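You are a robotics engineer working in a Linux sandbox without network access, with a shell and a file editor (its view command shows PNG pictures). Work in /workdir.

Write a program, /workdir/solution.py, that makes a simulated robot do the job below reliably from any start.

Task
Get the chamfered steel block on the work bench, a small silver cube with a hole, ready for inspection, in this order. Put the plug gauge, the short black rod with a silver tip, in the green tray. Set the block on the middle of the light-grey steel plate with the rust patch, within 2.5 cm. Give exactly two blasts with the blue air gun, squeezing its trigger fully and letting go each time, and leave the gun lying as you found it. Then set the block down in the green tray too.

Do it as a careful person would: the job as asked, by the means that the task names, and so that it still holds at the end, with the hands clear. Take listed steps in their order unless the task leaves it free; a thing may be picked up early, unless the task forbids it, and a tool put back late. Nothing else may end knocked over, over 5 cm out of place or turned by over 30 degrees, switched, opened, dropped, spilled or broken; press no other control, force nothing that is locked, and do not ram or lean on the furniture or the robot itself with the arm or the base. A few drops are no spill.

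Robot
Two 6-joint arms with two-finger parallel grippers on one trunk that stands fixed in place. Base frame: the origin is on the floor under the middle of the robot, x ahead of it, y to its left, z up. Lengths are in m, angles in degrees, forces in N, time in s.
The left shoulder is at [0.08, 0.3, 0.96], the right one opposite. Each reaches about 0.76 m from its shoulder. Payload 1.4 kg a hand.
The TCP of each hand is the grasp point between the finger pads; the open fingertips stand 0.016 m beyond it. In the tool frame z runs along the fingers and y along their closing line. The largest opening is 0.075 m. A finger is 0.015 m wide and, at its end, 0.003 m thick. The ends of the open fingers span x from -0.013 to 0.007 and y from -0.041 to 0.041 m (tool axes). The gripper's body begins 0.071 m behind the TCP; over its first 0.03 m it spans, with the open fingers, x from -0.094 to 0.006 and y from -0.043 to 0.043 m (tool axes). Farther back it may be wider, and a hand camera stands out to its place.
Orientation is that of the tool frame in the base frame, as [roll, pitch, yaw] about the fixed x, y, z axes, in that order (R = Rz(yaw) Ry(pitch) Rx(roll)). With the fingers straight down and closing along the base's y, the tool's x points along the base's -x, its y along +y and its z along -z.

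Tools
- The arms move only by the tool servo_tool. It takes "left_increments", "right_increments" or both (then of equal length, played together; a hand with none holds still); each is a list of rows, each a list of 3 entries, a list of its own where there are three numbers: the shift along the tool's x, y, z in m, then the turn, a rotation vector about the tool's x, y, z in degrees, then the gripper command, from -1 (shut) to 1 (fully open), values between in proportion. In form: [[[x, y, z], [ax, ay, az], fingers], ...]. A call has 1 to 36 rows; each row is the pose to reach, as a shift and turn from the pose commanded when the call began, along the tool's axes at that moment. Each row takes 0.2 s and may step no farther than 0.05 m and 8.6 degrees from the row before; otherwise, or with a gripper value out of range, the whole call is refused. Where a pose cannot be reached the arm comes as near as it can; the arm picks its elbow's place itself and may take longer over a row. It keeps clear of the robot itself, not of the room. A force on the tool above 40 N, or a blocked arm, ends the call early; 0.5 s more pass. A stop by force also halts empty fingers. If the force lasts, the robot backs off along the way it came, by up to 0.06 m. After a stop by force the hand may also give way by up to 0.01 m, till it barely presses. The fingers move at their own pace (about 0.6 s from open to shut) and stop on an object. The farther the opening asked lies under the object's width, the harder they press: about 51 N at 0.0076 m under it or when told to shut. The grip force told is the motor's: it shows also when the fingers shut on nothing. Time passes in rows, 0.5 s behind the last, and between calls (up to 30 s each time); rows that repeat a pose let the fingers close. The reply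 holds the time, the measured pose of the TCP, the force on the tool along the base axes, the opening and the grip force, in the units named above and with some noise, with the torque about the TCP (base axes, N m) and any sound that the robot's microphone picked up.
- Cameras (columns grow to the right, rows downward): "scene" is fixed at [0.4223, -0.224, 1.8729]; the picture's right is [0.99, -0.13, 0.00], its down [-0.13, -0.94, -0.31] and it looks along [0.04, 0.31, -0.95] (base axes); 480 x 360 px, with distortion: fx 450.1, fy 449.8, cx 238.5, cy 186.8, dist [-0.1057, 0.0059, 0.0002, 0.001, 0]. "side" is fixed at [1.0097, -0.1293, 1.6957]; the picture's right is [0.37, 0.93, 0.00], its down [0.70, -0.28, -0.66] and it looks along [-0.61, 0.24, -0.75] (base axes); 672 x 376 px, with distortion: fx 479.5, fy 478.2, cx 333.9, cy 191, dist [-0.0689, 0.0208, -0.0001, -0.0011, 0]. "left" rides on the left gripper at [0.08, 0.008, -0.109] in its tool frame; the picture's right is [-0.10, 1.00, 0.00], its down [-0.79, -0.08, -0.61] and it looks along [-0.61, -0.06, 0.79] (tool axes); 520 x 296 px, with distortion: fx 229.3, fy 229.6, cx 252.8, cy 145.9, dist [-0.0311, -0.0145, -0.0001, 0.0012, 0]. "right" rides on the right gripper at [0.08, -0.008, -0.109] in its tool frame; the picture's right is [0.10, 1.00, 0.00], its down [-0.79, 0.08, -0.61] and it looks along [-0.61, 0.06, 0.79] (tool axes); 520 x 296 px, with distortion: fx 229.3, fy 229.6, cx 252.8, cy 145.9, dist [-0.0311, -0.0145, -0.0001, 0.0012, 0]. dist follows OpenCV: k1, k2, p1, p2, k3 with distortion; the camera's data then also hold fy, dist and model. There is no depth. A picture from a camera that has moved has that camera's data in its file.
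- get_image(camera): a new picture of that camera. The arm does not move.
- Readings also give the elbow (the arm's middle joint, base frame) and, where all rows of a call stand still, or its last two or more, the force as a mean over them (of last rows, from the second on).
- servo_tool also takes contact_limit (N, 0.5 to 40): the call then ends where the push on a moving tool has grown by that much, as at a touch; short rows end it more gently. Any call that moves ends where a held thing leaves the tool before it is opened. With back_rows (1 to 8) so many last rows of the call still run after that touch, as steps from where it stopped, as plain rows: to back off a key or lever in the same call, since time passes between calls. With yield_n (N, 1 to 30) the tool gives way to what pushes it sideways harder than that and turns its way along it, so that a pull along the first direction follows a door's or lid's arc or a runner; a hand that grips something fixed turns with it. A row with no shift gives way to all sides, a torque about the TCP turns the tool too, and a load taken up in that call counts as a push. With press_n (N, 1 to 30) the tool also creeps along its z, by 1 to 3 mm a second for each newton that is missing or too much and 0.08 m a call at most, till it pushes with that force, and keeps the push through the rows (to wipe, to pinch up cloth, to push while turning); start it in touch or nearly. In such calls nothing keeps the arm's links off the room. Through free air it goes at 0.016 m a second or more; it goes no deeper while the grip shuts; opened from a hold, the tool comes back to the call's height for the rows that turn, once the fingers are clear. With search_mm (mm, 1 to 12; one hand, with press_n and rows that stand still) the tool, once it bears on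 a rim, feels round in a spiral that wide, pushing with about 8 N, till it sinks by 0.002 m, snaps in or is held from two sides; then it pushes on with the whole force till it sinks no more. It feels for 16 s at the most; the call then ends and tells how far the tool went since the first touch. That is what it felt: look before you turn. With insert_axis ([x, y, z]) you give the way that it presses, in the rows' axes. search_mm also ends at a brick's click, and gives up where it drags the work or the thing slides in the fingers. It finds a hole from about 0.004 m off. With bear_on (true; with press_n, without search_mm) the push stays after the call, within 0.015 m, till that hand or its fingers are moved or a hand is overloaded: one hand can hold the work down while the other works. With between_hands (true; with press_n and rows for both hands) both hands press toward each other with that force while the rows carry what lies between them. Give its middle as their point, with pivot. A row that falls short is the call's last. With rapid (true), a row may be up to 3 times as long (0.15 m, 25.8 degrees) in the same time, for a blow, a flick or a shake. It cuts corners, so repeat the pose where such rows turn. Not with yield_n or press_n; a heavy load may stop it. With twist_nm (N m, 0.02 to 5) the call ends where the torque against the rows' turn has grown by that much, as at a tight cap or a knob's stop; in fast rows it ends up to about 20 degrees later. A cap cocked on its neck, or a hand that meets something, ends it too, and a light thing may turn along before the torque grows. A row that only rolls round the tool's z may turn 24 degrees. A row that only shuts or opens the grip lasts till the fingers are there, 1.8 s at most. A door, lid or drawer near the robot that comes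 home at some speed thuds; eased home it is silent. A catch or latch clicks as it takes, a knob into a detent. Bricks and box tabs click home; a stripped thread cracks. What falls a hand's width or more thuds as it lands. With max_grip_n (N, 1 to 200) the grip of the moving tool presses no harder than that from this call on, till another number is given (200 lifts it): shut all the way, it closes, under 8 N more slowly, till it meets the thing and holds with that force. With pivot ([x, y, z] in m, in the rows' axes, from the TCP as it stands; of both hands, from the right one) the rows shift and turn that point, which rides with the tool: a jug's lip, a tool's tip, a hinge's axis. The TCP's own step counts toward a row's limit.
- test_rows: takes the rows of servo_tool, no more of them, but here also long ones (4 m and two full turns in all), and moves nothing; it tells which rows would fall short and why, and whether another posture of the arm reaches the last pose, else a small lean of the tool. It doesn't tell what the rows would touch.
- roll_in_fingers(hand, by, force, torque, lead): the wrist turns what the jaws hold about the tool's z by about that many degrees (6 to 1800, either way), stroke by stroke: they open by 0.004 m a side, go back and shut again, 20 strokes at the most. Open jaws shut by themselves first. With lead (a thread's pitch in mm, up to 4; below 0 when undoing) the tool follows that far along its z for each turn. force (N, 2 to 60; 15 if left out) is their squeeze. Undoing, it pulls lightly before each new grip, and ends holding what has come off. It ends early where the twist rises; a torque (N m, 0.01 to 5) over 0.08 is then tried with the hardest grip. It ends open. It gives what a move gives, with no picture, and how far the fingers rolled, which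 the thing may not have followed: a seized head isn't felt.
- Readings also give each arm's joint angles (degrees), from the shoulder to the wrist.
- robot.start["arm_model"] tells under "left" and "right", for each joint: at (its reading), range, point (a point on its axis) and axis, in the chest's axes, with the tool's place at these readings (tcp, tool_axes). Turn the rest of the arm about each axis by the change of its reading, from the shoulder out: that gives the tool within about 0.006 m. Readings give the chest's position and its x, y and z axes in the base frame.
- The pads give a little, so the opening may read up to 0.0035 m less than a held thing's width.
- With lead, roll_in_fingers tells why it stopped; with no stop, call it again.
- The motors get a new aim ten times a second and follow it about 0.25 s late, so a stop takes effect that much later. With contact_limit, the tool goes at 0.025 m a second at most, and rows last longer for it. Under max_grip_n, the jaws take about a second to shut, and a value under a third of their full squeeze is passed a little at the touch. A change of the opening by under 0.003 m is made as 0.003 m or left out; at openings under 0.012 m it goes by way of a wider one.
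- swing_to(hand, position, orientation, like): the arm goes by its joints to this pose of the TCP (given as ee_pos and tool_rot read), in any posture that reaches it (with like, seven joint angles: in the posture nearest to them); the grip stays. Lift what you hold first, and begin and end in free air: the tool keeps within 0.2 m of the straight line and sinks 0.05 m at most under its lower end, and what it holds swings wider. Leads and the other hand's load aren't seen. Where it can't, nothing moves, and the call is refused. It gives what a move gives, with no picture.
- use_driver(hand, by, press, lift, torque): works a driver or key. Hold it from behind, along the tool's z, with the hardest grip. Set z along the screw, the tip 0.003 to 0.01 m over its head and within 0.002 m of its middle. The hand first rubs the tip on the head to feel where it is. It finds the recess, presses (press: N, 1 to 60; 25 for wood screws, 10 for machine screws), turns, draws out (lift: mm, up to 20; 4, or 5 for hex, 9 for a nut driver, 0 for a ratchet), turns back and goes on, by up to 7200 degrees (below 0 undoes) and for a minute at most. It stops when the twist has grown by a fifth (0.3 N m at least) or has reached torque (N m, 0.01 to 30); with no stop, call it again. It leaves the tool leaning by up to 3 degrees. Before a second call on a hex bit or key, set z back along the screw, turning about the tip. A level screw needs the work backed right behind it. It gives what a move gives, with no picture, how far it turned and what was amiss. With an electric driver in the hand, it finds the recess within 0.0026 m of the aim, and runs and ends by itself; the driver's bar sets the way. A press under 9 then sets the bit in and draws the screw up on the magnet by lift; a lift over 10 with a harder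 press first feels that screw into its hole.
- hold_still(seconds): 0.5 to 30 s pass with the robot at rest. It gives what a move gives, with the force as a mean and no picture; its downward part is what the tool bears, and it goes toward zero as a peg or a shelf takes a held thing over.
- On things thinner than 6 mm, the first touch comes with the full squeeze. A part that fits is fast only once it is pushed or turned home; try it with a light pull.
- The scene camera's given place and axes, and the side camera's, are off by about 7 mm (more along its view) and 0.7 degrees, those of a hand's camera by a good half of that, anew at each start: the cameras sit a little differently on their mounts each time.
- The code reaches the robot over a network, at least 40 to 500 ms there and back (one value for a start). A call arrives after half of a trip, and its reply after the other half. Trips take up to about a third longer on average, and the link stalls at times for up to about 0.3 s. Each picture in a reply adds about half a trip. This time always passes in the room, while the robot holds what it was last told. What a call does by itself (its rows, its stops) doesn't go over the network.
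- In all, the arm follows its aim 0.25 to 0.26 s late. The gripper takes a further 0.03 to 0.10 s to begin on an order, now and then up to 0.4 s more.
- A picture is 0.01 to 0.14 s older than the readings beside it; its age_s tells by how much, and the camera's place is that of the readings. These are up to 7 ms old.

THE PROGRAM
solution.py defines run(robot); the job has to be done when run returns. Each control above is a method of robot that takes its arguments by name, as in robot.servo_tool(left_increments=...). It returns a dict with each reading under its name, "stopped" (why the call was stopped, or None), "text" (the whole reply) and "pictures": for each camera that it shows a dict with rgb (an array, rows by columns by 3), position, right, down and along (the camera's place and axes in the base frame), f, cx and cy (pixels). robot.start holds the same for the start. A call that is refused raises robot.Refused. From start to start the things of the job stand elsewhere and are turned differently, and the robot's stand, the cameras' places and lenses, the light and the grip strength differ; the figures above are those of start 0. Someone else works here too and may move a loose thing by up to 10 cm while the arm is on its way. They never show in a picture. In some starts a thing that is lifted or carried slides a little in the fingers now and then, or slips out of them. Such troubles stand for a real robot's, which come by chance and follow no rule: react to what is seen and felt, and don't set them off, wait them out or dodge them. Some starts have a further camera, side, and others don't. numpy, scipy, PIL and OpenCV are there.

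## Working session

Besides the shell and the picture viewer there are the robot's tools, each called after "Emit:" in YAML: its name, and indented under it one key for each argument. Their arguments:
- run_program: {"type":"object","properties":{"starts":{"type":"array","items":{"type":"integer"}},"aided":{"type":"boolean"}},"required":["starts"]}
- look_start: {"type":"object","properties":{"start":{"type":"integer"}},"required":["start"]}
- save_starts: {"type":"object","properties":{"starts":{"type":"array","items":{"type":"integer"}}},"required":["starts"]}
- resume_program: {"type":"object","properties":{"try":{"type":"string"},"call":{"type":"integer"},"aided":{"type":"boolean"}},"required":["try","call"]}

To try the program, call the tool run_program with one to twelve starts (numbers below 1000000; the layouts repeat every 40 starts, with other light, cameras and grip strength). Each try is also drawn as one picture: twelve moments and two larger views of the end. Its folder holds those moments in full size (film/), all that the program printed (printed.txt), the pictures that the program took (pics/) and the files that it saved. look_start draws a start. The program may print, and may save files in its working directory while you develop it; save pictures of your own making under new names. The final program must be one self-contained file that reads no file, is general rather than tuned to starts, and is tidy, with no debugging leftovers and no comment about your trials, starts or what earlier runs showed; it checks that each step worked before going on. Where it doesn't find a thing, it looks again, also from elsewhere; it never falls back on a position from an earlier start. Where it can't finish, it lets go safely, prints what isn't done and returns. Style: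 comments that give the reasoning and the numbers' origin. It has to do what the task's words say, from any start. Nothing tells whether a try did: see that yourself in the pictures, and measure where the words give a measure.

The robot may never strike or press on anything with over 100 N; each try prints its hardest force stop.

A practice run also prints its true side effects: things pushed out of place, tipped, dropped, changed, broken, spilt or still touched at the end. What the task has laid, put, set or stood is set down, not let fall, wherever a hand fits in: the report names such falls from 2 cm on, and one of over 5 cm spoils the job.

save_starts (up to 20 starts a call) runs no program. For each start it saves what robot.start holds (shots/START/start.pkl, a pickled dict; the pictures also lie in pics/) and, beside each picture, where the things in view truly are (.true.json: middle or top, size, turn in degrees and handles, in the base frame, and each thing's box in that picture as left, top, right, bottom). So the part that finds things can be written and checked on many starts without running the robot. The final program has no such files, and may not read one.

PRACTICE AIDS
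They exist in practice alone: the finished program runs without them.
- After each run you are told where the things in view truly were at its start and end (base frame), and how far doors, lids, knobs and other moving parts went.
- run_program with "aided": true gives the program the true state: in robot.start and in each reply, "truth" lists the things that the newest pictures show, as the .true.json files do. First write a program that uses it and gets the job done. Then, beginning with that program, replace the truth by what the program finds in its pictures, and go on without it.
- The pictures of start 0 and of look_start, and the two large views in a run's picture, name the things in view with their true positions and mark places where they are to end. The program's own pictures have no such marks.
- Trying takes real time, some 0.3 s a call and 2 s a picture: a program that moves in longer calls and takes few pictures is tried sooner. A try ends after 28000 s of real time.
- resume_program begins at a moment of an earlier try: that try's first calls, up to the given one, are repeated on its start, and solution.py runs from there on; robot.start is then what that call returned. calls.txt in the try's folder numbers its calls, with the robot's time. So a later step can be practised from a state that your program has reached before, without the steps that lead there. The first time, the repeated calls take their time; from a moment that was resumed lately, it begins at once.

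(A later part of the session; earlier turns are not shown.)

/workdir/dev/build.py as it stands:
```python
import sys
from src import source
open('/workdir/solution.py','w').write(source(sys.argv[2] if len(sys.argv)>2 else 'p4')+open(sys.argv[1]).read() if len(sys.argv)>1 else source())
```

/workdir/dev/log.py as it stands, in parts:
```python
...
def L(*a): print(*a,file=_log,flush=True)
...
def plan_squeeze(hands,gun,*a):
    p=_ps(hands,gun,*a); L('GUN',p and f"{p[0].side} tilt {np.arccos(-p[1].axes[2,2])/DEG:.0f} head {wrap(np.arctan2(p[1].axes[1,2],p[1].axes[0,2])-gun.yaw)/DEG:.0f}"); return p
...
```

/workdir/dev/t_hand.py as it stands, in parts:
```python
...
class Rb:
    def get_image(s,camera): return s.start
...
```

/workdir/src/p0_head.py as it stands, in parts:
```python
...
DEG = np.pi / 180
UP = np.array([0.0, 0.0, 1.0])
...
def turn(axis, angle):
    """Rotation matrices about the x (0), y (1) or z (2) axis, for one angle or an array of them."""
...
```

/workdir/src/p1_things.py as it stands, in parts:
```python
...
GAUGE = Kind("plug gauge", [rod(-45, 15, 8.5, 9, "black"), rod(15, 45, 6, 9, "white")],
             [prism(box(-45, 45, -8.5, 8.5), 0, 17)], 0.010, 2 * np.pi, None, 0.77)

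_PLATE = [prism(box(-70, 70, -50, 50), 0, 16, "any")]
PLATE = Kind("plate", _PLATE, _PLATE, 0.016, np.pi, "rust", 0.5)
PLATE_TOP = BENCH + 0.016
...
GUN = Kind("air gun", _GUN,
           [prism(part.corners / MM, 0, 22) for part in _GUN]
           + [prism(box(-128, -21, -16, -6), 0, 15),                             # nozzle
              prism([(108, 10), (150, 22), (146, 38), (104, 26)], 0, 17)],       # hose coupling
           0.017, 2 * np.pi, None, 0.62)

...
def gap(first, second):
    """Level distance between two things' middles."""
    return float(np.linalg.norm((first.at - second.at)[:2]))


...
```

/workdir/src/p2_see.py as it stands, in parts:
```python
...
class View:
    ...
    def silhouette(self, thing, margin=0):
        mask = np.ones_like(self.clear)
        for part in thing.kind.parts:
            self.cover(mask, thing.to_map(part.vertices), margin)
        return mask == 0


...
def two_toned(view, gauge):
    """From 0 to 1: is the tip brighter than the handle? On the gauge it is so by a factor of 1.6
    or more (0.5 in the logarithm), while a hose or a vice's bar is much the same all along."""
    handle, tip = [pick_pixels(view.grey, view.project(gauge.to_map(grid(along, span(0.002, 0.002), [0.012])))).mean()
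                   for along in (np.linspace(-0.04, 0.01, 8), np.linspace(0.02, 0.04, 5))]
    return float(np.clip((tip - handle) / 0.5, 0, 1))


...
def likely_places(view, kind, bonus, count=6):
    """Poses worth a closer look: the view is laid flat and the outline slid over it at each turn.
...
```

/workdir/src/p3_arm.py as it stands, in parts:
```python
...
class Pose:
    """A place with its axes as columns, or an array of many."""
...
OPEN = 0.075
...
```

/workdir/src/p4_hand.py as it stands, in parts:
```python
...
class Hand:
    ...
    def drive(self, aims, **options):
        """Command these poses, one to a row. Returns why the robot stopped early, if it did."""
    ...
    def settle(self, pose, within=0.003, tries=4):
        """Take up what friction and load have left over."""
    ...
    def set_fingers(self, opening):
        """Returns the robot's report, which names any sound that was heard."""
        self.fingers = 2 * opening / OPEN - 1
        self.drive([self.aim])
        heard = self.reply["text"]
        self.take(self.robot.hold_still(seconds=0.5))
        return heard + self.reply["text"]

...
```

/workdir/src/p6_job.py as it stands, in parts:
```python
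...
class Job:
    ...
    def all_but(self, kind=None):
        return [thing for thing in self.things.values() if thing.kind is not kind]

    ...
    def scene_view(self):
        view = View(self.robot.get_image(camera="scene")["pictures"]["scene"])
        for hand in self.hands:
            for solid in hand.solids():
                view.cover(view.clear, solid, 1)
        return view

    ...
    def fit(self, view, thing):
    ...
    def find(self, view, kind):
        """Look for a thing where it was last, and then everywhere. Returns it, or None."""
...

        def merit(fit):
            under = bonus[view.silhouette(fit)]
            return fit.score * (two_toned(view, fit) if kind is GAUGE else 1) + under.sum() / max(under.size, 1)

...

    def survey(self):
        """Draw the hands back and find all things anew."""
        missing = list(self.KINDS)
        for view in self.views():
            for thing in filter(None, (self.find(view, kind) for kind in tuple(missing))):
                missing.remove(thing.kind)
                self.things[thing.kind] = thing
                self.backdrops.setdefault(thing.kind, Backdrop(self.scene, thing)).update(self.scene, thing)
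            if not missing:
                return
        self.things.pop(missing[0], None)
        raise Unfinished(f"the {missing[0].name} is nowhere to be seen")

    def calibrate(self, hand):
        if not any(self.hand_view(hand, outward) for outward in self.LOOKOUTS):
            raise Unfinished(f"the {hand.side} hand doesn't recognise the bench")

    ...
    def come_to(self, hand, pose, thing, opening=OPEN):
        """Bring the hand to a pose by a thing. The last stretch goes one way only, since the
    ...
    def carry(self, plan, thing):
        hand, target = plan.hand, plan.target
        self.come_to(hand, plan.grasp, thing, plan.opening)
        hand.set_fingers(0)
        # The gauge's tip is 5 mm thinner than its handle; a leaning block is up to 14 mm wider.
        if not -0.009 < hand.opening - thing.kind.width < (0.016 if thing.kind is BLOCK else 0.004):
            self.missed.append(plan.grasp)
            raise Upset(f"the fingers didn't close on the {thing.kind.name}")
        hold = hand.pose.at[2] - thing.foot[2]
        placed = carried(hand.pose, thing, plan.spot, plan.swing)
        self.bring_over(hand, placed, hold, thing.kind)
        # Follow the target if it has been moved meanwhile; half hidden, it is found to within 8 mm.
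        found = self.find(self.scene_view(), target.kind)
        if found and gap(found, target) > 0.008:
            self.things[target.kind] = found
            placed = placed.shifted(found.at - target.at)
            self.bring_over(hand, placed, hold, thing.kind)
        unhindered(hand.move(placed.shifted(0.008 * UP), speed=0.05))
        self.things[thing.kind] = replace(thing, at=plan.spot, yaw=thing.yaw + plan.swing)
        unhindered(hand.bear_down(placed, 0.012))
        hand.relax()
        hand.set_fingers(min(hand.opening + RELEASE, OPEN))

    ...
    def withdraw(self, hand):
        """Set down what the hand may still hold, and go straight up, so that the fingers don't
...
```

Emit:
run_program:
  starts: [4,14,15,17,21,24]

```text
start 4: the program ran to its end; ended at 241 s after 169 calls; force stops 0; side effects: none; picture: runs/018_start4/film.png
truly, at the start (base frame, m): plug gauge middle [0.608, 0.099, 0.925], turned 135.0 degrees; green tray middle [0.793, 0.163, 0.914], turned 134.0 degrees; chamfered steel block middle [0.654, -0.132, 0.918], turned 149.0 degrees; steel plate middle [0.608, 0.099, 0.908], turned -135.0 degrees; blue air gun trigger middle [0.499, -0.046, 0.91], turned to -0.0 degrees (shut 0.0, open 14.0); green tray top [0.793, 0.163, 0.902], turned 133.0 degrees; air blow gun middle [0.465, -0.033, 0.911], turned -49.0 degrees
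truly, at the end (base frame, m): plug gauge middle [0.719, 0.157, 0.912], turned 147.0 degrees; green tray middle [0.793, 0.163, 0.914], turned 134.0 degrees; chamfered steel block middle [0.729, 0.201, 0.922], turned 162.0 degrees; steel plate middle [0.608, 0.099, 0.908], turned -135.0 degrees; blue air gun trigger middle [0.491, -0.064, 0.91], turned to -0.0 degrees (shut 0.0, open 14.0); green tray top [0.793, 0.163, 0.902], turned 133.0 degrees; air blow gun middle [0.461, -0.044, 0.911], turned -63.0 degrees
truly, parts that move: blue air gun trigger turns from 0 (shut) to 14 (open) degrees: -0 at the start, -0 to 14 on the way, -0 at the end; vice jaw slides from -30 (shut) to 52 (open) mm: 0 at the start, 0 to 0 on the way, 0 at the end; vice crank turns from 0 (shut) to 360 (open) degrees: 0 at the start, 0 to 0 on the way, 0 at the end
Looking again: stopped in row 2 (left hand): the held thing left the tool; the commanded pose is now the measured one
Done: the plug gauge and the block are in the tray, and two blasts were given.

start 14: the program ran to its end; ended at 567 s after 357 calls; force stops 0; side effects: block done tipped; block done on the floor; wire brush was pushed out of place; chip tin was pushed out of place; done tray was pushed out of place; picture: runs/018_start14/film.png
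truly, at the start (base frame, m): plug gauge middle [0.56, 0.0, 0.925], turned 180.0 degrees; green tray middle [0.558, 0.217, 0.914], turned -84.0 degrees; chamfered steel block middle [0.705, -0.117, 0.918], turned 29.0 degrees; steel plate middle [0.56, 0.0, 0.908], turned -90.0 degrees; blue air gun trigger middle [0.586, -0.18, 0.91], turned to -0.0 degrees (shut 0.0, open 14.0); green tray top [0.558, 0.217, 0.902], turned -85.0 degrees; air blow gun middle [0.553, -0.195, 0.911], turned -4.0 degrees; steel slug middle [0.54, 0.461, 0.908], turned 180.0 degrees; scrap tin middle [0.54, 0.48, 0.93], turned -180.0 degrees; steel slug middle [0.54, 0.499, 0.908], turned -180.0 degrees; steel slug middle [0.559, 0.48, 0.908], turned 180.0 degrees
truly, at the end (base frame, m): plug gauge middle [0.544, 0.407, 0.912], turned 166.0 degrees; green tray middle [0.531, 0.357, 0.914], turned -96.0 degrees; chamfered steel block middle [0.474, 0.157, 0.021], turned -28.0 degrees; steel plate middle [0.56, 0.0, 0.908], turned -90.0 degrees; blue air gun trigger middle [0.587, -0.197, 0.91], turned to -0.0 degrees (shut 0.0, open 14.0); green tray top [0.531, 0.357, 0.902], turned -97.0 degrees; air blow gun middle [0.551, -0.203, 0.911], turned -17.0 degrees; steel slug middle [0.654, 0.564, 0.908], turned 157.0 degrees; scrap tin middle [0.666, 0.582, 0.93], turned 157.0 degrees; steel slug middle [0.674, 0.575, 0.908], turned 165.0 degrees; steel slug middle [0.66, 0.599, 0.908], turned 167.0 degrees; wire brush middle [0.643, 0.661, 0.92], turned -31.0 degrees; vice jaw middle [0.788, 0.36, 0.943], slid to 0.0 (shut -0.03, open 0.052)
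truly, parts that move: blue air gun trigger turns from 0 (shut) to 14 (open) degrees: -0 at the start, -0 to 14 on the way, -0 at the end; vice jaw slides from -30 (shut) to 52 (open) mm: 0 at the start, 0 to 0 on the way, 0 at the end; vice crank turns from 0 (shut) to 360 (open) degrees: 0 at the start, 0 to 0 on the way, 0 at the end
Looking again: the block isn't where it was
Looking again: the block isn't where it was
Looking again: the fingers came down on something
Looking again: the block isn't where it was
Looking again: the fingers came down on something
Looking again: the block isn't where it was
Looking again: the fingers came down on something
Looking again: the block isn't where it was
Looking again: the fingers came down on something
Looking again: the fingers didn't close on the block
Looking again: the block isn't where it was
Looking again: the fingers didn't close on the block
Stopped, because the block is nowhere to be seen. Not done: block into the tray.

start 15: the program ran to its end; ended at 256 s after 167 calls; force stops 1, the hardest at 40 N; side effects: none; picture: runs/018_start15/film.png
truly, at the start (base frame, m): plug gauge middle [0.56, 0.1, 0.925], turned 180.0 degrees; green tray middle [0.641, 0.3, 0.914], turned 167.0 degrees; chamfered steel block middle [0.733, 0.08, 0.918], turned 147.0 degrees; steel plate middle [0.56, 0.1, 0.908], turned -90.0 degrees; blue air gun trigger middle [0.586, -0.08, 0.91], turned to -0.0 degrees (shut 0.0, open 14.0); green tray top [0.641, 0.3, 0.902], turned 166.0 degrees; air blow gun middle [0.553, -0.095, 0.911], turned -4.0 degrees; scrap tin middle [0.54, 0.58, 0.93], turned -180.0 degrees; vice jaw middle [0.788, 0.46, 0.943], slid to 0.0 (shut -0.03, open 0.052)
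truly, at the end (base frame, m): plug gauge middle [0.69, 0.323, 0.912], turned -178.0 degrees; green tray middle [0.641, 0.3, 0.914], turned 167.0 degrees; chamfered steel block middle [0.593, 0.279, 0.922], turned 179.0 degrees; steel plate middle [0.56, 0.1, 0.908], turned -90.0 degrees; blue air gun trigger middle [0.586, -0.089, 0.91], turned to -0.0 degrees (shut 0.0, open 14.0); green tray top [0.641, 0.3, 0.902], turned 166.0 degrees; air blow gun middle [0.551, -0.099, 0.911], turned -12.0 degrees; vice jaw middle [0.788, 0.46, 0.943], slid to 0.0 (shut -0.03, open 0.052); wire brush middle [0.63, 0.76, 0.92], turned -100.0 degrees
truly, parts that move: blue air gun trigger turns from 0 (shut) to 14 (open) degrees: -0 at the start, -0 to 14 on the way, -0 at the end; vice jaw slides from -30 (shut) to 52 (open) mm: 0 at the start, 0 to 0 on the way, 0 at the end; vice crank turns from 0 (shut) to 360 (open) degrees: 0 at the start, 0 to 0 on the way, 0 at the end
Looking again: stopped in row 2 (left hand): the force on the tool passed its limit at 40 N (the readings are from after the stop); the commanded pose is now the measured one
Done: the plug gauge and the block are in the tray, and two blasts were given.

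start 17: the program ran to its end; ended at 336 s after 173 calls; force stops 0; side effects: none; picture: runs/018_start17/film.png
truly, at the start (base frame, m): plug gauge middle [0.61, 0.05, 0.925], turned 180.0 degrees; green tray middle [0.633, 0.25, 0.914], turned -1.0 degrees; chamfered steel block middle [0.739, -0.059, 0.918], turned -78.0 degrees; steel plate middle [0.61, 0.05, 0.908], turned -90.0 degrees; blue air gun trigger middle [0.636, -0.13, 0.91], turned to -0.0 degrees (shut 0.0, open 14.0); green tray top [0.633, 0.25, 0.902], turned -2.0 degrees; air blow gun middle [0.603, -0.145, 0.911], turned -4.0 degrees; steel slug middle [0.59, 0.511, 0.908], turned 180.0 degrees; steel slug middle [0.571, 0.53, 0.908], turned 180.0 degrees; scrap tin middle [0.59, 0.53, 0.93], turned -180.0 degrees; steel slug middle [0.609, 0.53, 0.908], turned 180.0 degrees; steel slug middle [0.59, 0.549, 0.908], turned -180.0 degrees
truly, at the end (base frame, m): plug gauge middle [0.683, 0.297, 0.912], turned -180.0 degrees; green tray middle [0.633, 0.25, 0.914], turned -1.0 degrees; chamfered steel block middle [0.624, 0.216, 0.922], turned -9.0 degrees; steel plate middle [0.61, 0.05, 0.908], turned -90.0 degrees; blue air gun trigger middle [0.629, -0.139, 0.91], turned to -0.0 degrees (shut 0.0, open 14.0); green tray top [0.633, 0.25, 0.902], turned -2.0 degrees; steel slug middle [0.571, 0.53, 0.908], turned 180.0 degrees; steel slug middle [0.59, 0.511, 0.908], turned 180.0 degrees; scrap tin middle [0.59, 0.53, 0.93], turned -180.0 degrees; steel slug middle [0.59, 0.549, 0.908], turned -180.0 degrees; steel slug middle [0.609, 0.53, 0.908], turned 180.0 degrees; air blow gun middle [0.595, -0.152, 0.911], turned -8.0 degrees; wire brush middle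 [0.68, 0.71, 0.92], turned -100.0 degrees
truly, parts that move: blue air gun trigger turns from 0 (shut) to 14 (open) degrees: -0 at the start, -0 to 14 on the way, -0 at the end; vice jaw slides from -30 (shut) to 52 (open) mm: 0 at the start, 0 to 0 on the way, 0 at the end; vice crank turns from 0 (shut) to 360 (open) degrees: 0 at the start, 0 to 0 on the way, 0 at the end
Looking again: the plug gauge isn't where it was
Done: the plug gauge and the block are in the tray, and two blasts were given.

start 21: the program ran to its end; ended at 266 s after 174 calls; force stops 0; side effects: none; picture: runs/018_start21/film.png
truly, at the start (base frame, m): plug gauge middle [0.56, 0.0, 0.925], turned 180.0 degrees; green tray middle [0.621, 0.182, 0.914], turned -178.0 degrees; chamfered steel block middle [0.708, -0.04, 0.918], turned 165.0 degrees; steel plate middle [0.56, 0.0, 0.908], turned -90.0 degrees; blue air gun trigger middle [0.586, -0.18, 0.91], turned to -0.0 degrees (shut 0.0, open 14.0); green tray top [0.621, 0.182, 0.902], turned -179.0 degrees; steel slug middle [0.521, 0.48, 0.908], turned 180.0 degrees; air blow gun middle [0.553, -0.195, 0.911], turned -4.0 degrees; scrap tin middle [0.54, 0.48, 0.93], turned -180.0 degrees; steel slug middle [0.559, 0.48, 0.908], turned 180.0 degrees; steel slug middle [0.54, 0.499, 0.908], turned -180.0 degrees; wire brush middle [0.63, 0.66, 0.92], turned -100.0 degrees; vice jaw middle [0.788, 0.36, 0.943], slid to 0.0 (shut -0.03, open 0.052)
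truly, at the end (base frame, m): plug gauge middle [0.67, 0.168, 0.912], turned 170.0 degrees; green tray middle [0.621, 0.182, 0.914], turned -178.0 degrees; chamfered steel block middle [0.569, 0.143, 0.922], turned -105.0 degrees; steel plate middle [0.56, 0.0, 0.908], turned -90.0 degrees; blue air gun trigger middle [0.586, -0.193, 0.91], turned to -0.0 degrees (shut 0.0, open 14.0); green tray top [0.621, 0.182, 0.902], turned -179.0 degrees; steel slug middle [0.521, 0.48, 0.908], turned 180.0 degrees; scrap tin middle [0.54, 0.48, 0.93], turned -180.0 degrees; steel slug middle [0.54, 0.499, 0.908], turned -180.0 degrees; steel slug middle [0.559, 0.48, 0.908], turned 180.0 degrees; air blow gun middle [0.551, -0.205, 0.911], turned -9.0 degrees; wire brush middle [0.63, 0.66, 0.92], turned -100.0 degrees
truly, parts that move: blue air gun trigger turns from 0 (shut) to 14 (open) degrees: -0 at the start, -0 to 14 on the way, -0 at the end; vice jaw slides from -30 (shut) to 52 (open) mm: 0 at the start, 0 to 0 on the way, 0 at the end; vice crank turns from 0 (shut) to 360 (open) degrees: 0 at the start, 0 to 0 on the way, 0 at the end
Looking again: the plug gauge isn't where it was
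Done: the plug gauge and the block are in the tray, and two blasts were given.

start 24: the program ran to its end; ended at 311 s after 183 calls; force stops 0; side effects: none; picture: runs/018_start24/film.png
truly, at the start (base frame, m): plug gauge middle [0.56, 0.0, 0.925], turned 180.0 degrees; green tray middle [0.61, 0.175, 0.914], turned -180.0 degrees; chamfered steel block middle [0.748, -0.052, 0.918], turned 109.0 degrees; steel plate middle [0.56, 0.0, 0.908], turned -90.0 degrees; blue air gun trigger middle [0.586, -0.18, 0.91], turned to -0.0 degrees (shut 0.0, open 14.0); green tray top [0.61, 0.175, 0.902], turned 179.0 degrees; steel slug middle [0.54, 0.461, 0.908], turned 180.0 degrees; steel slug middle [0.521, 0.48, 0.908], turned 180.0 degrees; air blow gun middle [0.553, -0.195, 0.911], turned -4.0 degrees; scrap tin middle [0.54, 0.48, 0.93], turned -180.0 degrees; steel slug middle [0.559, 0.48, 0.908], turned 180.0 degrees; steel slug middle [0.54, 0.499, 0.908], turned -180.0 degrees; vice jaw middle [0.788, 0.36, 0.943], slid to 0.0 (shut -0.03, open 0.052); wire brush middle [0.63, 0.66, 0.92], turned -100.0 degrees
truly, at the end (base frame, m): plug gauge middle [0.66, 0.194, 0.912], turned 169.0 degrees; green tray middle [0.61, 0.175, 0.914], turned 180.0 degrees; chamfered steel block middle [0.566, 0.137, 0.922], turned 161.0 degrees; steel plate middle [0.56, 0.0, 0.908], turned -90.0 degrees; blue air gun trigger middle [0.583, -0.187, 0.91], turned to -0.0 degrees (shut 0.0, open 14.0); green tray top [0.61, 0.175, 0.902], turned 179.0 degrees; steel slug middle [0.521, 0.48, 0.908], turned 180.0 degrees; scrap tin middle [0.54, 0.48, 0.93], turned -180.0 degrees; steel slug middle [0.54, 0.461, 0.908], turned 180.0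 degrees; steel slug middle [0.54, 0.499, 0.908], turned -180.0 degrees; steel slug middle [0.559, 0.48, 0.908], turned 180.0 degrees; air blow gun middle [0.549, -0.198, 0.911], turned -9.0 degrees; wire brush middle [0.63, 0.66, 0.92], turned -100.0 degrees; vice jaw middle [0.788, 0.36, 0.943], slid to 0.0 (shut -0.03, open 0.052)
truly, parts that move: blue air gun trigger turns from 0 (shut) to 14 (open) degrees: -0 at the start, -0 to 14 on the way, -0 at the end; vice jaw slides from -30 (shut) to 52 (open) mm: 0 at the start, 0 to 0 on the way, 0 at the end; vice crank turns from 0 (shut) to 360 (open) degrees: 0 at the start, 0 to 0 on the way, 0 at the end
Looking again: the block isn't where it was
Looking again: the block isn't where it was
Done: the plug gauge and the block are in the tray, and two blasts were given.
```

```bash
cd /workdir/dev; python3 rep.py 18 | cut -c1-900; grep -n "SURVEY\|!!" ../runs/018_start14/log.txt | sed 's/plate \[[^|]*| //; s/air gun [^|]*| //' | cut -c1-190 | grep -v "!! put"
```

```text
018_start15 [p>t l c1.6 t40] 0.71 0.63 op16.6 F0.79/1 dz-0.7 [b>p l c4.7 t58] 0.39 ab0.99/0 LOOKFAIL 0.49 ab0.89/1 op41.9 !! put stopped in row 2 (left hand): the force on the tool passed its limit at 40 N (the r dz-27.0 [b>p l c4.8 t58] 0.44 ab1.00/0 LOOKFAIL 0.52 op41.9 F0.77/1 dz-1.5 [GUN right tilt 35 head 35] 0.68 0.66 ab0.99/0 <click> op37.1 <click> op35.8 [b>t l c0.9 t30] 0.81 0.77 op41.9 F0.78/3 dz-2.9 gunyaw ['354'] ['346']
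018_start4 [p>t l c23.7 t55] 0.66 0.65 op14.9 F0.76/2 dz6.9 [b>p r c3.9 t55] 0.45 ab1.00/0 0.45 ab0.98/1 op41.8 F0.86/1 dz3.0 [GUN right tilt 30 head 35] 0.72 0.68 ab1.00/0 <click> op37.2 <click> op34.9 [b>t l c5.7 t58] 0.45 ab1.00/0 0.57 op42.0 !! put stopped in row 2 (left hand): the held thing left the tool; the commanded pose is n [b>t l c10.1 t58] 0.50 ab1.00/1 0.63 op42.0 F0.76/2 dz1.5 gunyaw ['310'] ['296']
018_start21 [p>t l c1.3 t40] 0.76 0.17 ab0.27/11 !! put the plug gauge isn't where it was [p>t l c1.3 t40] 0.65 0.66 op17.0 F0.68/1 dz-1.3 [NONE] [DRAG right tilt 62 xz [ 0.34 -0.89 -0.3 ] way [-30. -40.  -0.]] 0.69 0.70 dz-4.8 [b>p r c2.7 t52] 0.49 ab1.00/1 0.41 ab0.80/1 op41.9 F0.78/1 dz-0.6 [GUN right tilt 30 head 35] 0.73 0.71 ab0.99/1 <click> op37.4 <click> op35.2 [b>t l c0.9 t40] 0.68 0.59 op41.9 F0.78/3 dz-2.0 gunyaw ['354'] ['348']
018_start24 [p>t l c1.2 t40] 0.67 0.66 op14.8 F0.60/5 dz-0.6 [NONE] [DRAG right tilt 70 xz [-0.32  0.89 -0.32] way [-47. -17.  -0.]] 0.63 0.57 dz-2.5 [b>p r c2.0 t52] 0.60 0.47 ab0.66/2 !! put the block isn't where it was [b>p r c2.1 t52] 0.52 ab0.96/1 0.45 ab0.59/1 op41.9 F0.87/0 dz1.8 [GUN right tilt 30 head 35] 0.72 0.70 ab1.01/0 <click> op38.5 <click> op36.9 [b>t l c0.9 t40] 0.69 0.49 ab0.01/41 !! put the block isn't where it was [b>t l c0.9 t40] 0.68 0.47 ab0.01/41 op42.1 F0.71/5 dz-1.2 gunyaw ['-6'] ['-10']
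018_start17 [p>t l c1.6 t40] 0.08 ab0.15/26 !! put the plug gauge isn't where it was [p>t l c1.8 t40] 0.65 0.66 op16.9 F0.75/4 dz-0.4 [NONE] [DRAG right tilt 68 xz [ 0.34 -0.89 -0.32] way [-49.   8.  -0.]] 0.66 0.63 dz-3.6 [b>p r c2.3 t55] 0.46 ab1.00/0 0.41 ab1.01/0 op41.9 F0.89/1 dz0.7 [GUN right tilt 44 head 35] 0.62 0.60 ab1.00/1 <click> op37.2 <click> op35.4 [b>t l c1.2 t44] 0.65 0.47 ab0.92/1 op41.9 F0.72/1 dz-1.5 gunyaw ['357'] ['353']
018_start14 [p>t l c1.5 t40] 0.80 0.79 op16.7 F0.85/1 dz-3.1 [b>p r c4.0 t55] 0.52 0.45 ab0.79/1 op41.8 F0.54/271 dz-17.5 [GUN right tilt 30 head 41] 0.71 0.65 ab0.22/1 !! blow the block isn't where it was [GUN right tilt 30 head 41] 0.74 0.63 ab0.25/2 <click> op36.5 <click> op35.0 [b>t r c3.4 t52] LOOKFAIL 0.18 ab1.00/0 LOOKFAIL 0.24 ab1.00/0 op42.2 F0.86/103 dz46.9 [b>t l c6.6 t30] 0.15 ab0.92/6 !! put the block isn't where it was [b>t l c6.4 t30] 0.15 ab0.53/12 0.15 ab0.64/4 !! put the fingers came down on something [b>t l c4.1 t30] 0.13 ab0.35/8 !! put the block isn't where it was [b>t l c4.0 t30] 0.14 ab0.33/10 0.14 ab0.39/9 !! put the fingers came down on something [b>t l c5.1 t30] 0.13 ab0.40/7 !! put the block isn't where it was [b>t l c4.9 t30] 0.15 ab0.45/10 0.14 ab0.52/16 !! put the fingers came down on something [b>t l c3.8 t30] 0.16 ab0.61/4 !! put the block isn't where it w
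3:SURVEY tray [555. 242. 900.] 96 s0.86 | plug gauge [560.  22. 916.] -0 s0.90 | block [705. -96. 900.] 29 s0.89
40:SURVEY tray [555. 242. 900.] 96 s0.86 | plug gauge [559. 293. 904.] 2 s0.93 | block [705. -96. 900.] 29 s0.89
76:SURVEY tray [555. 242. 900.] 96 s0.86 | plug gauge [559. 293. 904.] 2 s0.93 | block [ 544. -249.  916.] 63 s0.92
89:!! blow the block isn't where it was
93:SURVEY tray [555. 242. 900.] 96 s0.86 | plug gauge [559. 293. 904.] 2 s0.93 | block [ 544. -249.  916.] 63 s0.92
116:SURVEY tray [555. 242. 900.] 96 s0.86 | plug gauge [559. 293. 904.] 2 s0.93 | block [ 544. -249.  916.] 63 s0.93
154:SURVEY tray [528. 386. 900.] 84 s0.86 | plug gauge [541. 437. 904.] 345 s0.90 | block [541. 551. 900.] 41 s0.43
163:SURVEY tray [528. 385. 900.] 84 s0.86 | plug gauge [542. 437. 904.] 346 s0.91 | block [540. 550. 900.] 42 s0.43
181:SURVEY tray [528. 385. 900.] 84 s0.86 | plug gauge [542. 437. 904.] 345 s0.91 | block [558. 559. 900.] 44 s0.46
190:SURVEY tray [528. 385. 900.] 84 s0.87 | plug gauge [542. 437. 904.] 346 s0.91 | block [558. 560. 900.] 44 s0.47
209:SURVEY tray [528. 385. 900.] 84 s0.87 | plug gauge [542. 437. 904.] 346 s0.91 | block [565. 559. 900.] 36 s0.46
218:SURVEY tray [528. 385. 900.] 84 s0.86 | plug gauge [541. 437. 904.] 345 s0.91 | block [565. 560. 900.] 38 s0.46
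238:SURVEY tray [528. 385. 900.] 84 s0.86 | plug gauge [541. 437. 904.] 345 s0.91 | block [547. 564. 900.] 34 s0.45
247:SURVEY tray [528. 385. 900.] 84 s0.86 | plug gauge [542. 437. 904.] 346 s0.91 | block [547. 565. 900.] 35 s0.46
266:SURVEY tray [528. 385. 900.] 84 s0.87 | plug gauge [542. 437. 904.] 346 s0.90 | block [622. 550. 900.] 83 s0.50
291:SURVEY tray [528. 386. 900.] 84 s0.87 | plug gauge [542. 437. 904.] 346 s0.91 | block [613. 584. 900.] 33 s0.40
301:SURVEY tray [528. 386. 900.] 84 s0.86 | plug gauge [541. 436. 904.] 346 s0.91 | block [613. 584. 900.] 33 s0.41
358:!! survey the block is nowhere to be seen
```

View /workdir/runs/018_start14/film.png

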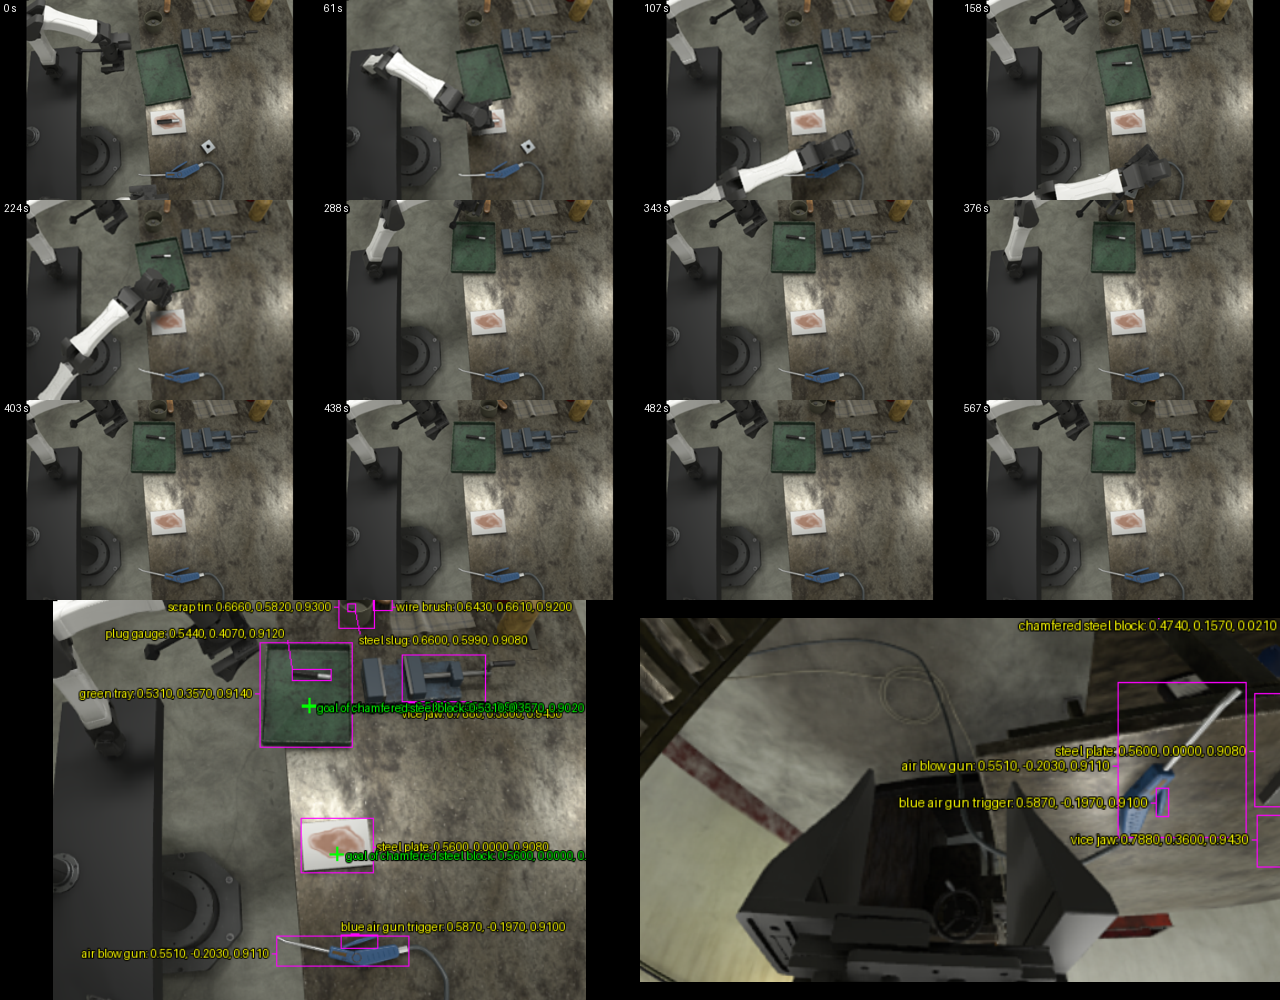

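```bash
cd /workdir/runs; n=$(grep -n "!! put" 018_start15/log.txt | head -1 | cut -d: -f1); sed -n "$((n-9)),$((n+5))p" 018_start15/log.txt | cut -c1-170; echo; n=$(grep -n "^GUN" 018_start4/log.txt | head -1 | cut -d: -f1); sed -n "$((n+7)),$((n+24))p" 018_start4/log.txt | cut -c1-170; python3 - <<'E'
import glob,re,numpy as np
S={}
for f in glob.glob('/workdir/runs/01[2-8]*/log.txt'):
    if '018_start14' in f: continue
    for l in open(f):
        if l.startswith('SURVEY'):
            for m in re.finditer(r'(plate|tray|gun|gauge|block) \[[^]]*\] \S+ s(\S+)',l): S.setdefault(m[1],[]).append((float(m[2]),f[14:25]))
for k,v in S.items(): print(k,len(v),sorted(set(v))[:5])
E
```

```text
 fit block [ 3. -8.  0.] -8 s0.49
 above block 0.89 gap 1
  move l t100.0 at [701.7 103.5 938.5] tilt 57.5 lead [-1. -2. -6.] op 74.9  err [-0.6  1.6 -3.1] 0.5
  move l t101.1 at [710.4  96.5 935.1] tilt 58.0 lead [-0. -2. -5.] op 74.9  err [-0.4  0.1 -0.2] 0.1
  move l t102.3 at [722.6  90.3 947.1] tilt 60.1 lead [ -4.  -0. -23.] op 74.9  err [ 4.7 -1.5 17.1] 2.2
  move l t103.5 at [717.7  92.2 923.2] tilt 57.2 lead [ -4.  -1. -16.] op 74.9  err [-0.2  0.3 -6.8] 0.8
  move l t104.5 at [717.1  92.4 925.2] tilt 57.2 lead [ -4.  -1. -11.] op 74.9  err [-0.9  0.5 -4.8] 0.8
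 fingers 0 l t107.6 at [716.2  92.6 922. ] tilt 56.8 lead [-3. -1. -8.] op 41.9  60.2 
  move l t109.3 at [713.9  95.2 946.2] tilt 57.4 lead [0. 0. 0.] op 41.9 stopped in row 2 (left hand): the force on the tool passed its limit at 40 N (the readings are fr
!! put stopped in row 2 (left hand): the force on the tool passed its limit at 40 N (the readings are from after the stop); the commanded pose is now the measured one
  move l t110.5 at [710.1  96.  915.1] tilt 55.0 lead [ 3. -1. 20.] op 41.9  err [ -3.7   0.8 -19.1] 2.5
  move l t111.7 at [706.8  97.4 909.6] tilt 55.8 lead [10. -3. 14.] op 41.9  err [-7.1  2.2  6.4] 1.7
  move l t112.8 at [710.7  97.4 921.7] tilt 57.8 lead [ 13.  -5. -11.] op 41.9  err [-3.2  2.2 24.2] 0.7
  move l t113.8 at [711.9  96.7 919.9] tilt 57.3 lead [ 15.  -6. -14.] op 41.9  err [-2.   1.5  3.2] 0.5
  move l t114.8 at [712.9  96.7 919.2] tilt 57.2 lead [ 16.  -8. -18.] op 41.9  err [-1.   1.5  4.3] 0.4

 fit air gun [ 1. -2.  0.] 2 s0.68
  move r t145.4 at [489.7 -74.3 951.4] tilt 31.3 lead [ 0. -2. -7.] op 74.8  err [ 0.  1. 12.] 1.6
  move r t146.7 at [495.4 -76.7 928.4] tilt 29.9 lead [ 0. -2. -7.] op 74.8  err [-0.   0.3 -0.6] 0.3
  move r t147.6 at [500.5 -78.3 920.7] tilt 29.9 lead [ 0. -2. -7.] op 74.8  err [0.3 0.  0.3] 0.3
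 above block 1.00 gap 0
  SOUND heard: click
 fingers 0 r t150.6 at [502.8 -84.1 919.4] tilt 30.1 lead [-2.  4. -6.] op 37.2  49.7 
 fingers 0.075 r t152.8 at [500.2 -88.5 919.7] tilt 29.8 lead [ 1.  8. -6.] op 75.0  0.0 
  SOUND heard: click
 fingers 0 r t155.9 at [503.3 -91.9 920.2] tilt 30.3 lead [-3. 11. -6.] op 34.9  51.1 
 fingers 0.075 r t158.1 at [503.6 -86.  919.3] tilt 30.0 lead [-3.  5. -5.] op 74.8  0.2 
  move r t159.4 at [501.9 -82.7 961.6] tilt 29.8 lead [-1.  2. -3.] op 74.8  err [-1.7  3.2 -2.6] 0.5
  move r t163.1 at [ 341.3 -398.8 1042.7] tilt 13.9 lead [-1. -1.  4.] op 74.8  err [-0.4  3.9 -7.3] 1.2
SURVEY plate [604.  88. 900.] 135 s0.91 | tray [787. 151. 900.] 133 s0.76 | air gun [455. -53. 900.] 295 s0.77 | plug gauge [715. 147. 904.] 327 s0.94 | block [601.  91. 
PLAN block tray left cost 5.7 tilt 58 grasp [-3.  3. 26.] spot [75. -0.  4.] swing 37 open 75
  move l t167.6 at [ 542.2  149.9 1032.3] tilt 58.0 lead [ 3. -4.  1.] op 75.0  err [-4.7  5.9  2.3] 0.9
  move l t168.9 at [550.4 143.3 993.3] tilt 58.5 lead [-0. -3. -5.] op 75.0  err [ 3.5 -0.7  6.2] 0.7
 look True [-0.5  0.4  0.5] [-2. -3.  0.]
plate 222 [(0.78, '013_start5/'), (0.78, '013_start8/'), (0.85, '012_start10'), (0.85, '013_start3/'), (0.85, '017_start31')]
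tray 222 [(0.63, '012_start7/'), (0.64, '012_start7/'), (0.64, '012_start8/'), (0.64, '013_start8/'), (0.64, '014_start8/')]
gun 222 [(0.63, '014_start0/'), (0.68, '013_start8/'), (0.69, '012_start3/'), (0.69, '015_start8/'), (0.7, '012_start3/')]
block 222 [(0.63, '013_start11'), (0.72, '013_start5/'), (0.75, '013_start8/'), (0.76, '013_start11'), (0.76, '013_start8/')]
gauge 222 [(0.63, '017_start39'), (0.65, '017_start39'), (0.66, '017_start39'), (0.69, '017_start12'), (0.69, '017_start31')]
```

```bash
cd /workdir; cat > dev/ed.py <<'E'
def sub(f,a,b):
    f='/workdir/src/'+f; s=open(f).read(); assert s.count(a)==1,(f,s.count(a),a); open(f,'w').write(s.replace(a,b))
def cut(f,a,b,new=''):
    f='/workdir/src/'+f; s=open(f).read(); i=s.index(a); j=s.index(b,i); open(f,'w').write(s[:i]+new+s[j:])
E
cd dev; python3 - <<'E'
from ed import *
cut('p6_job.py','''        def merit(fit):''','''    def survey(''','''        def likeness(fit):
            return fit.score * (two_toned(view, fit) if kind is GAUGE else 1)

        def merit(fit):
            under = bonus[view.silhouette(fit)]
            return likeness(fit) + under.sum() / max(under.size, 1)

        last = self.things.get(kind)
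        fits = [self.fit(view, last)] if last else []
        # From one picture to the next, the score of a thing at rest changes by less than 0.08.
        if not fits or likeness(fits[0]) < max(last.score, kind.least + 0.15) - 0.08:
            fits += [self.fit(view, guess) for guess in likely_places(view, kind, bonus)]
        return max([fit for fit in fits if likeness(fit) > kind.least], key=merit, default=None)

''')
cut('p6_job.py','''        # Follow the target if''','''            self.things[target.kind] = found''','''        # The target may have been moved meanwhile, by up to 10 cm. As the arm now hides part of
        # it, only a clear outline well off the old place is believed.
        found = self.find(self.scene_view(), target.kind)
        if found and found.score > 0.7 and 0.012 < gap(found, target) < 0.12:
''')
sub('p1_things.py','0.017, 2 * np.pi, None, 0.62)','0.017, 2 * np.pi, None, 0.58)')
sub('p1_things.py','0.016, np.pi, "rust", 0.5)','0.016, np.pi, "rust", 0.6)')
sub('p1_things.py','0.010, 2 * np.pi, None, 0.77)','0.010, 2 * np.pi, None, 0.74)')
E
cat > gun.py <<'E'

# ---- practice harness: squeeze the gun in several ways and log where it truly goes
def _g(j,h,tag):
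    r=j.robot.get_image(camera='scene'); t=[t for t in r['truth'] if t['name']=='air blow gun']
    p=h.pose; head=np.arctan2(p.axes[1,2],p.axes[0,2])/DEG
    if not t: return L('G',tag,'unseen')
    t=t[0]; c=np.array(t['centre'][:2])*1000
    if tag=='at': _g.c,_g.y,_g.p=c,t['yaw'],p
    R=turn(2,_g.y*DEG+35*DEG)[:2,:2]
    L(f"G {tag:6s} gun {((c-_g.c)@R).round()} {t['yaw']-_g.y:3.0f} hand {((p.at-_g.p.at)[:2]@R*1000).round()} z{p.at[2]*1000-900:.0f} head {head-_g.y:.0f} roll {np.arcsin(p.axes[2,1])/DEG:.0f} op {h.opening*1000:.0f}")
def run(robot):
    j=Job(robot); j.survey(); h=j.hands[1]; j.calibrate(h)
    for V in VARIANTS:
        L('G ---',V)
        gun=j.things[GUN]; h,pose=plan_squeeze([h],gun,j.all_but())
        pose=Pose(pose.at+V.get('z',0)*UP+V.get('y',0)*pose.axes[:,1]*np.sign(pose.axes[:,1]@(turn(2,gun.yaw)[:,1])),turn(2,V.get('h',0)*DEG)@pose.axes)
        j.come_to(h,pose,gun); _g(j,h,'at')
        for b in range(2):
            if V.get('slow'):
                for o in (.06,.054,.048,.042,.036): h.fingers=2*o/OPEN-1; h.drive([h.aim])
            h.set_fingers(0); _g(j,h,'shut')
            if V.get('settle'): h.settle(pose); _g(j,h,'back')
            h.set_fingers(OPEN); _g(j,h,'open')
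            if V.get('again') and not b: h.settle(pose)
        j.withdraw(h); _g(j,h,'up'); j.survey()
E
(cat log.py gun.py; echo "VARIANTS=[{},dict(settle=1),dict(z=.004),dict(settle=1,z=.004)]") > e.py; python3 build.py e.py p9
```

```text
(no output)
```

Emit:
run_program:
  starts: [4,15]
  aided: true

```text
start 4: the program ran to its end; ended at 168 s after 135 calls; force stops 0; side effects: none; picture: runs/019_start4/film.png
truly, at the start (base frame, m): plug gauge middle [0.608, 0.099, 0.925], turned 135.0 degrees; green tray middle [0.793, 0.163, 0.914], turned 134.0 degrees; chamfered steel block middle [0.654, -0.132, 0.918], turned 149.0 degrees; steel plate middle [0.608, 0.099, 0.908], turned -135.0 degrees; blue air gun trigger middle [0.499, -0.046, 0.91], turned to -0.0 degrees (shut 0.0, open 14.0); green tray top [0.793, 0.163, 0.902], turned 133.0 degrees; air blow gun middle [0.465, -0.033, 0.911], turned -49.0 degrees
truly, at the end (base frame, m): plug gauge middle [0.608, 0.099, 0.925], turned 135.0 degrees; green tray middle [0.793, 0.163, 0.914], turned 134.0 degrees; chamfered steel block middle [0.654, -0.132, 0.918], turned 149.0 degrees; steel plate middle [0.608, 0.099, 0.908], turned -135.0 degrees; blue air gun trigger middle [0.5, -0.068, 0.91], turned to -0.0 degrees (shut 0.0, open 14.0); green tray top [0.793, 0.163, 0.902], turned 133.0 degrees; air blow gun middle [0.47, -0.048, 0.911], turned -62.0 degrees
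truly, parts that move: blue air gun trigger turns from 0 (shut) to 14 (open) degrees: -0 at the start, -0 to 14 on the way, -0 at the end

start 15: the program ran to its end; ended at 185 s after 133 calls; force stops 0; side effects: none; picture: runs/019_start15/film.png
truly, at the start (base frame, m): plug gauge middle [0.56, 0.1, 0.925], turned 180.0 degrees; green tray middle [0.641, 0.3, 0.914], turned 167.0 degrees; chamfered steel block middle [0.733, 0.08, 0.918], turned 147.0 degrees; steel plate middle [0.56, 0.1, 0.908], turned -90.0 degrees; blue air gun trigger middle [0.586, -0.08, 0.91], turned to -0.0 degrees (shut 0.0, open 14.0); green tray top [0.641, 0.3, 0.902], turned 166.0 degrees; air blow gun middle [0.553, -0.095, 0.911], turned -4.0 degrees; scrap tin middle [0.54, 0.58, 0.93], turned -180.0 degrees; vice jaw middle [0.788, 0.46, 0.943], slid to 0.0 (shut -0.03, open 0.052)
truly, at the end (base frame, m): plug gauge middle [0.56, 0.1, 0.925], turned 180.0 degrees; green tray middle [0.641, 0.3, 0.914], turned 167.0 degrees; chamfered steel block middle [0.733, 0.08, 0.918], turned 147.0 degrees; steel plate middle [0.56, 0.1, 0.908], turned -90.0 degrees; blue air gun trigger middle [0.578, -0.103, 0.91], turned to -0.0 degrees (shut 0.0, open 14.0); green tray top [0.641, 0.3, 0.902], turned 166.0 degrees; scrap tin middle [0.54, 0.58, 0.93], turned -180.0 degrees; air blow gun middle [0.544, -0.115, 0.911], turned -8.0 degrees
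truly, parts that move: blue air gun trigger turns from 0 (shut) to 14 (open) degrees: -0 at the start, -0 to 14 on the way, -0 at the end; vice jaw slides from -30 (shut) to 52 (open) mm: 0 at the start, 0 to 0 on the way, 0 at the end
```

```bash
cd /workdir/runs; for d in 019*; do echo $d; grep -h "^G \|click, click" $d/log.txt; done
```

```text
019_start15
G --- {}
G at     gun [0. 0.]   0 hand [0. 0.] z19 head 33 roll 0 op 75
G shut   gun [-3. -4.]   7 hand [ 4. -8.] z21 head 30 roll -1 op 38
G open   gun [  1. -14.]  -3 hand [  5. -13.] z22 head 29 roll -1 op 75
G shut   gun [ -5. -11.]   7 hand [  6. -16.] z23 head 28 roll -2 op 37
G open   gun [ -4. -16.]  -2 hand [  5. -14.] z21 head 29 roll -2 op 75
G up     gun [-4. -7.]  -5 hand [ 4. -7.] z68 head 31 roll -1 op 75
G --- {'settle': 1}
G at     gun [0. 0.]   0 hand [0. 0.] z19 head 37 roll 0 op 75
G shut   gun [-4. -4.]  12 hand [ 6. -6.] z21 head 34 roll -1 op 36
G back   gun [-8. -1.]  12 hand [ 1. -2.] z21 head 36 roll -0 op 36
G open   gun [-10.  -3.]   8 hand [-6.  9.] z20 head 39 roll 1 op 75
G shut   gun [-16.   8.]  13 hand [-7.  7.] z20 head 39 roll 1 op 37
G back   gun [-8.  2.]  13 hand [2. 0.] z20 head 36 roll 0 op 37
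G open   gun [-4. -4.]   5 hand [2. 3.] z20 head 38 roll 1 op 75
G up     gun [-4. -0.]   2 hand [3. 4.] z66 head 38 roll 1 op 75
G --- {'z': 0.004}
G at     gun [0. 0.]   0 hand [0. 0.] z23 head 33 roll -0 op 75
G shut   gun [-2. -1.]   8 hand [ 6. -6.] z27 head 30 roll -1 op 37
G open   gun [ 0. -6.]  -1 hand [ 4. -3.] z24 head 31 roll -1 op 75
G shut   gun [-5. -2.]   7 hand [ 5. -7.] z26 head 30 roll -1 op 36
G open   gun [-2. -7.]  -1 hand [ 4. -5.] z24 head 31 roll -1 op 75
G up     gun [-3. -5.]  -3 hand [ 3. -4.] z71 head 31 roll -1 op 75
G --- {'settle': 1, 'z': 0.004}
G at     gun [0. 0.]   0 hand [0. 0.] z26 head 36 roll -0 op 75
G shut   gun [-4. -4.]  11 hand [ 5. -6.] z28 head 34 roll -1 op 36
G back   gun [-11.  -0.]  12 hand [-1. -1.] z27 head 37 roll 0 op 36
G open   gun [-13.  -0.]   8 hand [-11.  11.] z20 head 41 roll 1 op 75
G shut   gun [-19.   8.]  13 hand [-11.   8.] z20 head 39 roll 1 op 38
G back   gun [-9.  1.]  13 hand [-1. -0.] z22 head 37 roll -0 op 38
G open   gun [-5. -4.]   4 hand [-1.  2.] z22 head 38 roll 1 op 75
G up     gun [-6. -2.]   2 hand [-5.  3.] z66 head 38 roll 1 op 75
019_start4
G --- {}
G at     gun [0. 0.]   0 hand [0. 0.] z20 head 34 roll 0 op 75
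G shut   gun [ 1. -4.]   8 hand [ 5. -7.] z20 head 32 roll -1 op 37
G open   gun [ 7. -6.]  -5 hand [ 4. -6.] z20 head 32 roll -1 op 75
G shut   gun [-4. -6.]   8 hand [ 5. -9.] z20 head 31 roll -1 op 36
G open   gun [  2. -12.]  -9 hand [  5. -19.] z21 head 26 roll -3 op 75
G up     gun [5. 4.] -15 hand [ 3. -4.] z64 head 33 roll -0 op 75
G --- {'settle': 1}
G at     gun [0. 0.]   0 hand [0. 0.] z22 head 33 roll 0 op 75
G shut   gun [-1. -4.]   8 hand [ 3. -7.] z21 head 30 roll -1 op 38
G back   gun [-2.  2.]   8 hand [1. 0.] z21 head 32 roll -0 op 38
G open   gun [-2. -0.]   3 hand [-5. 11.] z21 head 36 roll 2 op 74
G shut   gun [-4. 11.]   8 hand [-4.  9.] z21 head 34 roll 1 op 38
G back   gun [2. 0.]   8 hand [ 2. -1.] z20 head 32 roll -0 op 38
G open   gun [ 3. -4.]   1 hand [-1.  5.] z20 head 34 roll 1 op 75
G up     gun [ 3. -4.]   1 hand [-4.  4.] z63 head 34 roll 1 op 75
G --- {'z': 0.004}
G at     gun [0. 0.]   0 hand [0. 0.] z22 head 33 roll -0 op 75
G shut   gun [ 1. -5.]   8 hand [ 4. -6.] z21 head 30 roll -2 op 38
G open   gun [  4. -12.]  -1 hand [ 4. -6.] z21 head 30 roll -1 op 75
G shut   gun [-2. -8.]   9 hand [ 5. -9.] z20 head 29 roll -2 op 36
G open   gun [  2. -12.]   1 hand [ 6. -4.] z20 head 31 roll -1 op 74
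G up     gun [  2. -12.]   1 hand [ 4. -3.] z66 head 32 roll -0 op 74
G --- {'settle': 1, 'z': 0.004}
G at     gun [0. 0.]   0 hand [0. 0.] z22 head 33 roll -0 op 74
G shut   gun [-1. -0.]   8 hand [ 4. -4.] z22 head 31 roll -1 op 38
G back   gun [-4.  2.]   9 hand [-1.  1.] z23 head 33 roll -0 op 38
G open   gun [-4. -1.]   4 hand [-5.  9.] z22 head 37 roll 1 op 75
G shut   gun [-8.  5.]   9 hand [-6.  4.] z21 head 34 roll -0 op 38
G back   gun [0. 1.]   8 hand [ 2. -0.] z24 head 33 roll -0 op 38
G open   gun [ 3. -3.]   2 hand [1. 4.] z24 head 35 roll 1 op 75
G up     gun [ 3. -1.]   0 hand [2. 9.] z81 head 39 roll 3 op 75
```

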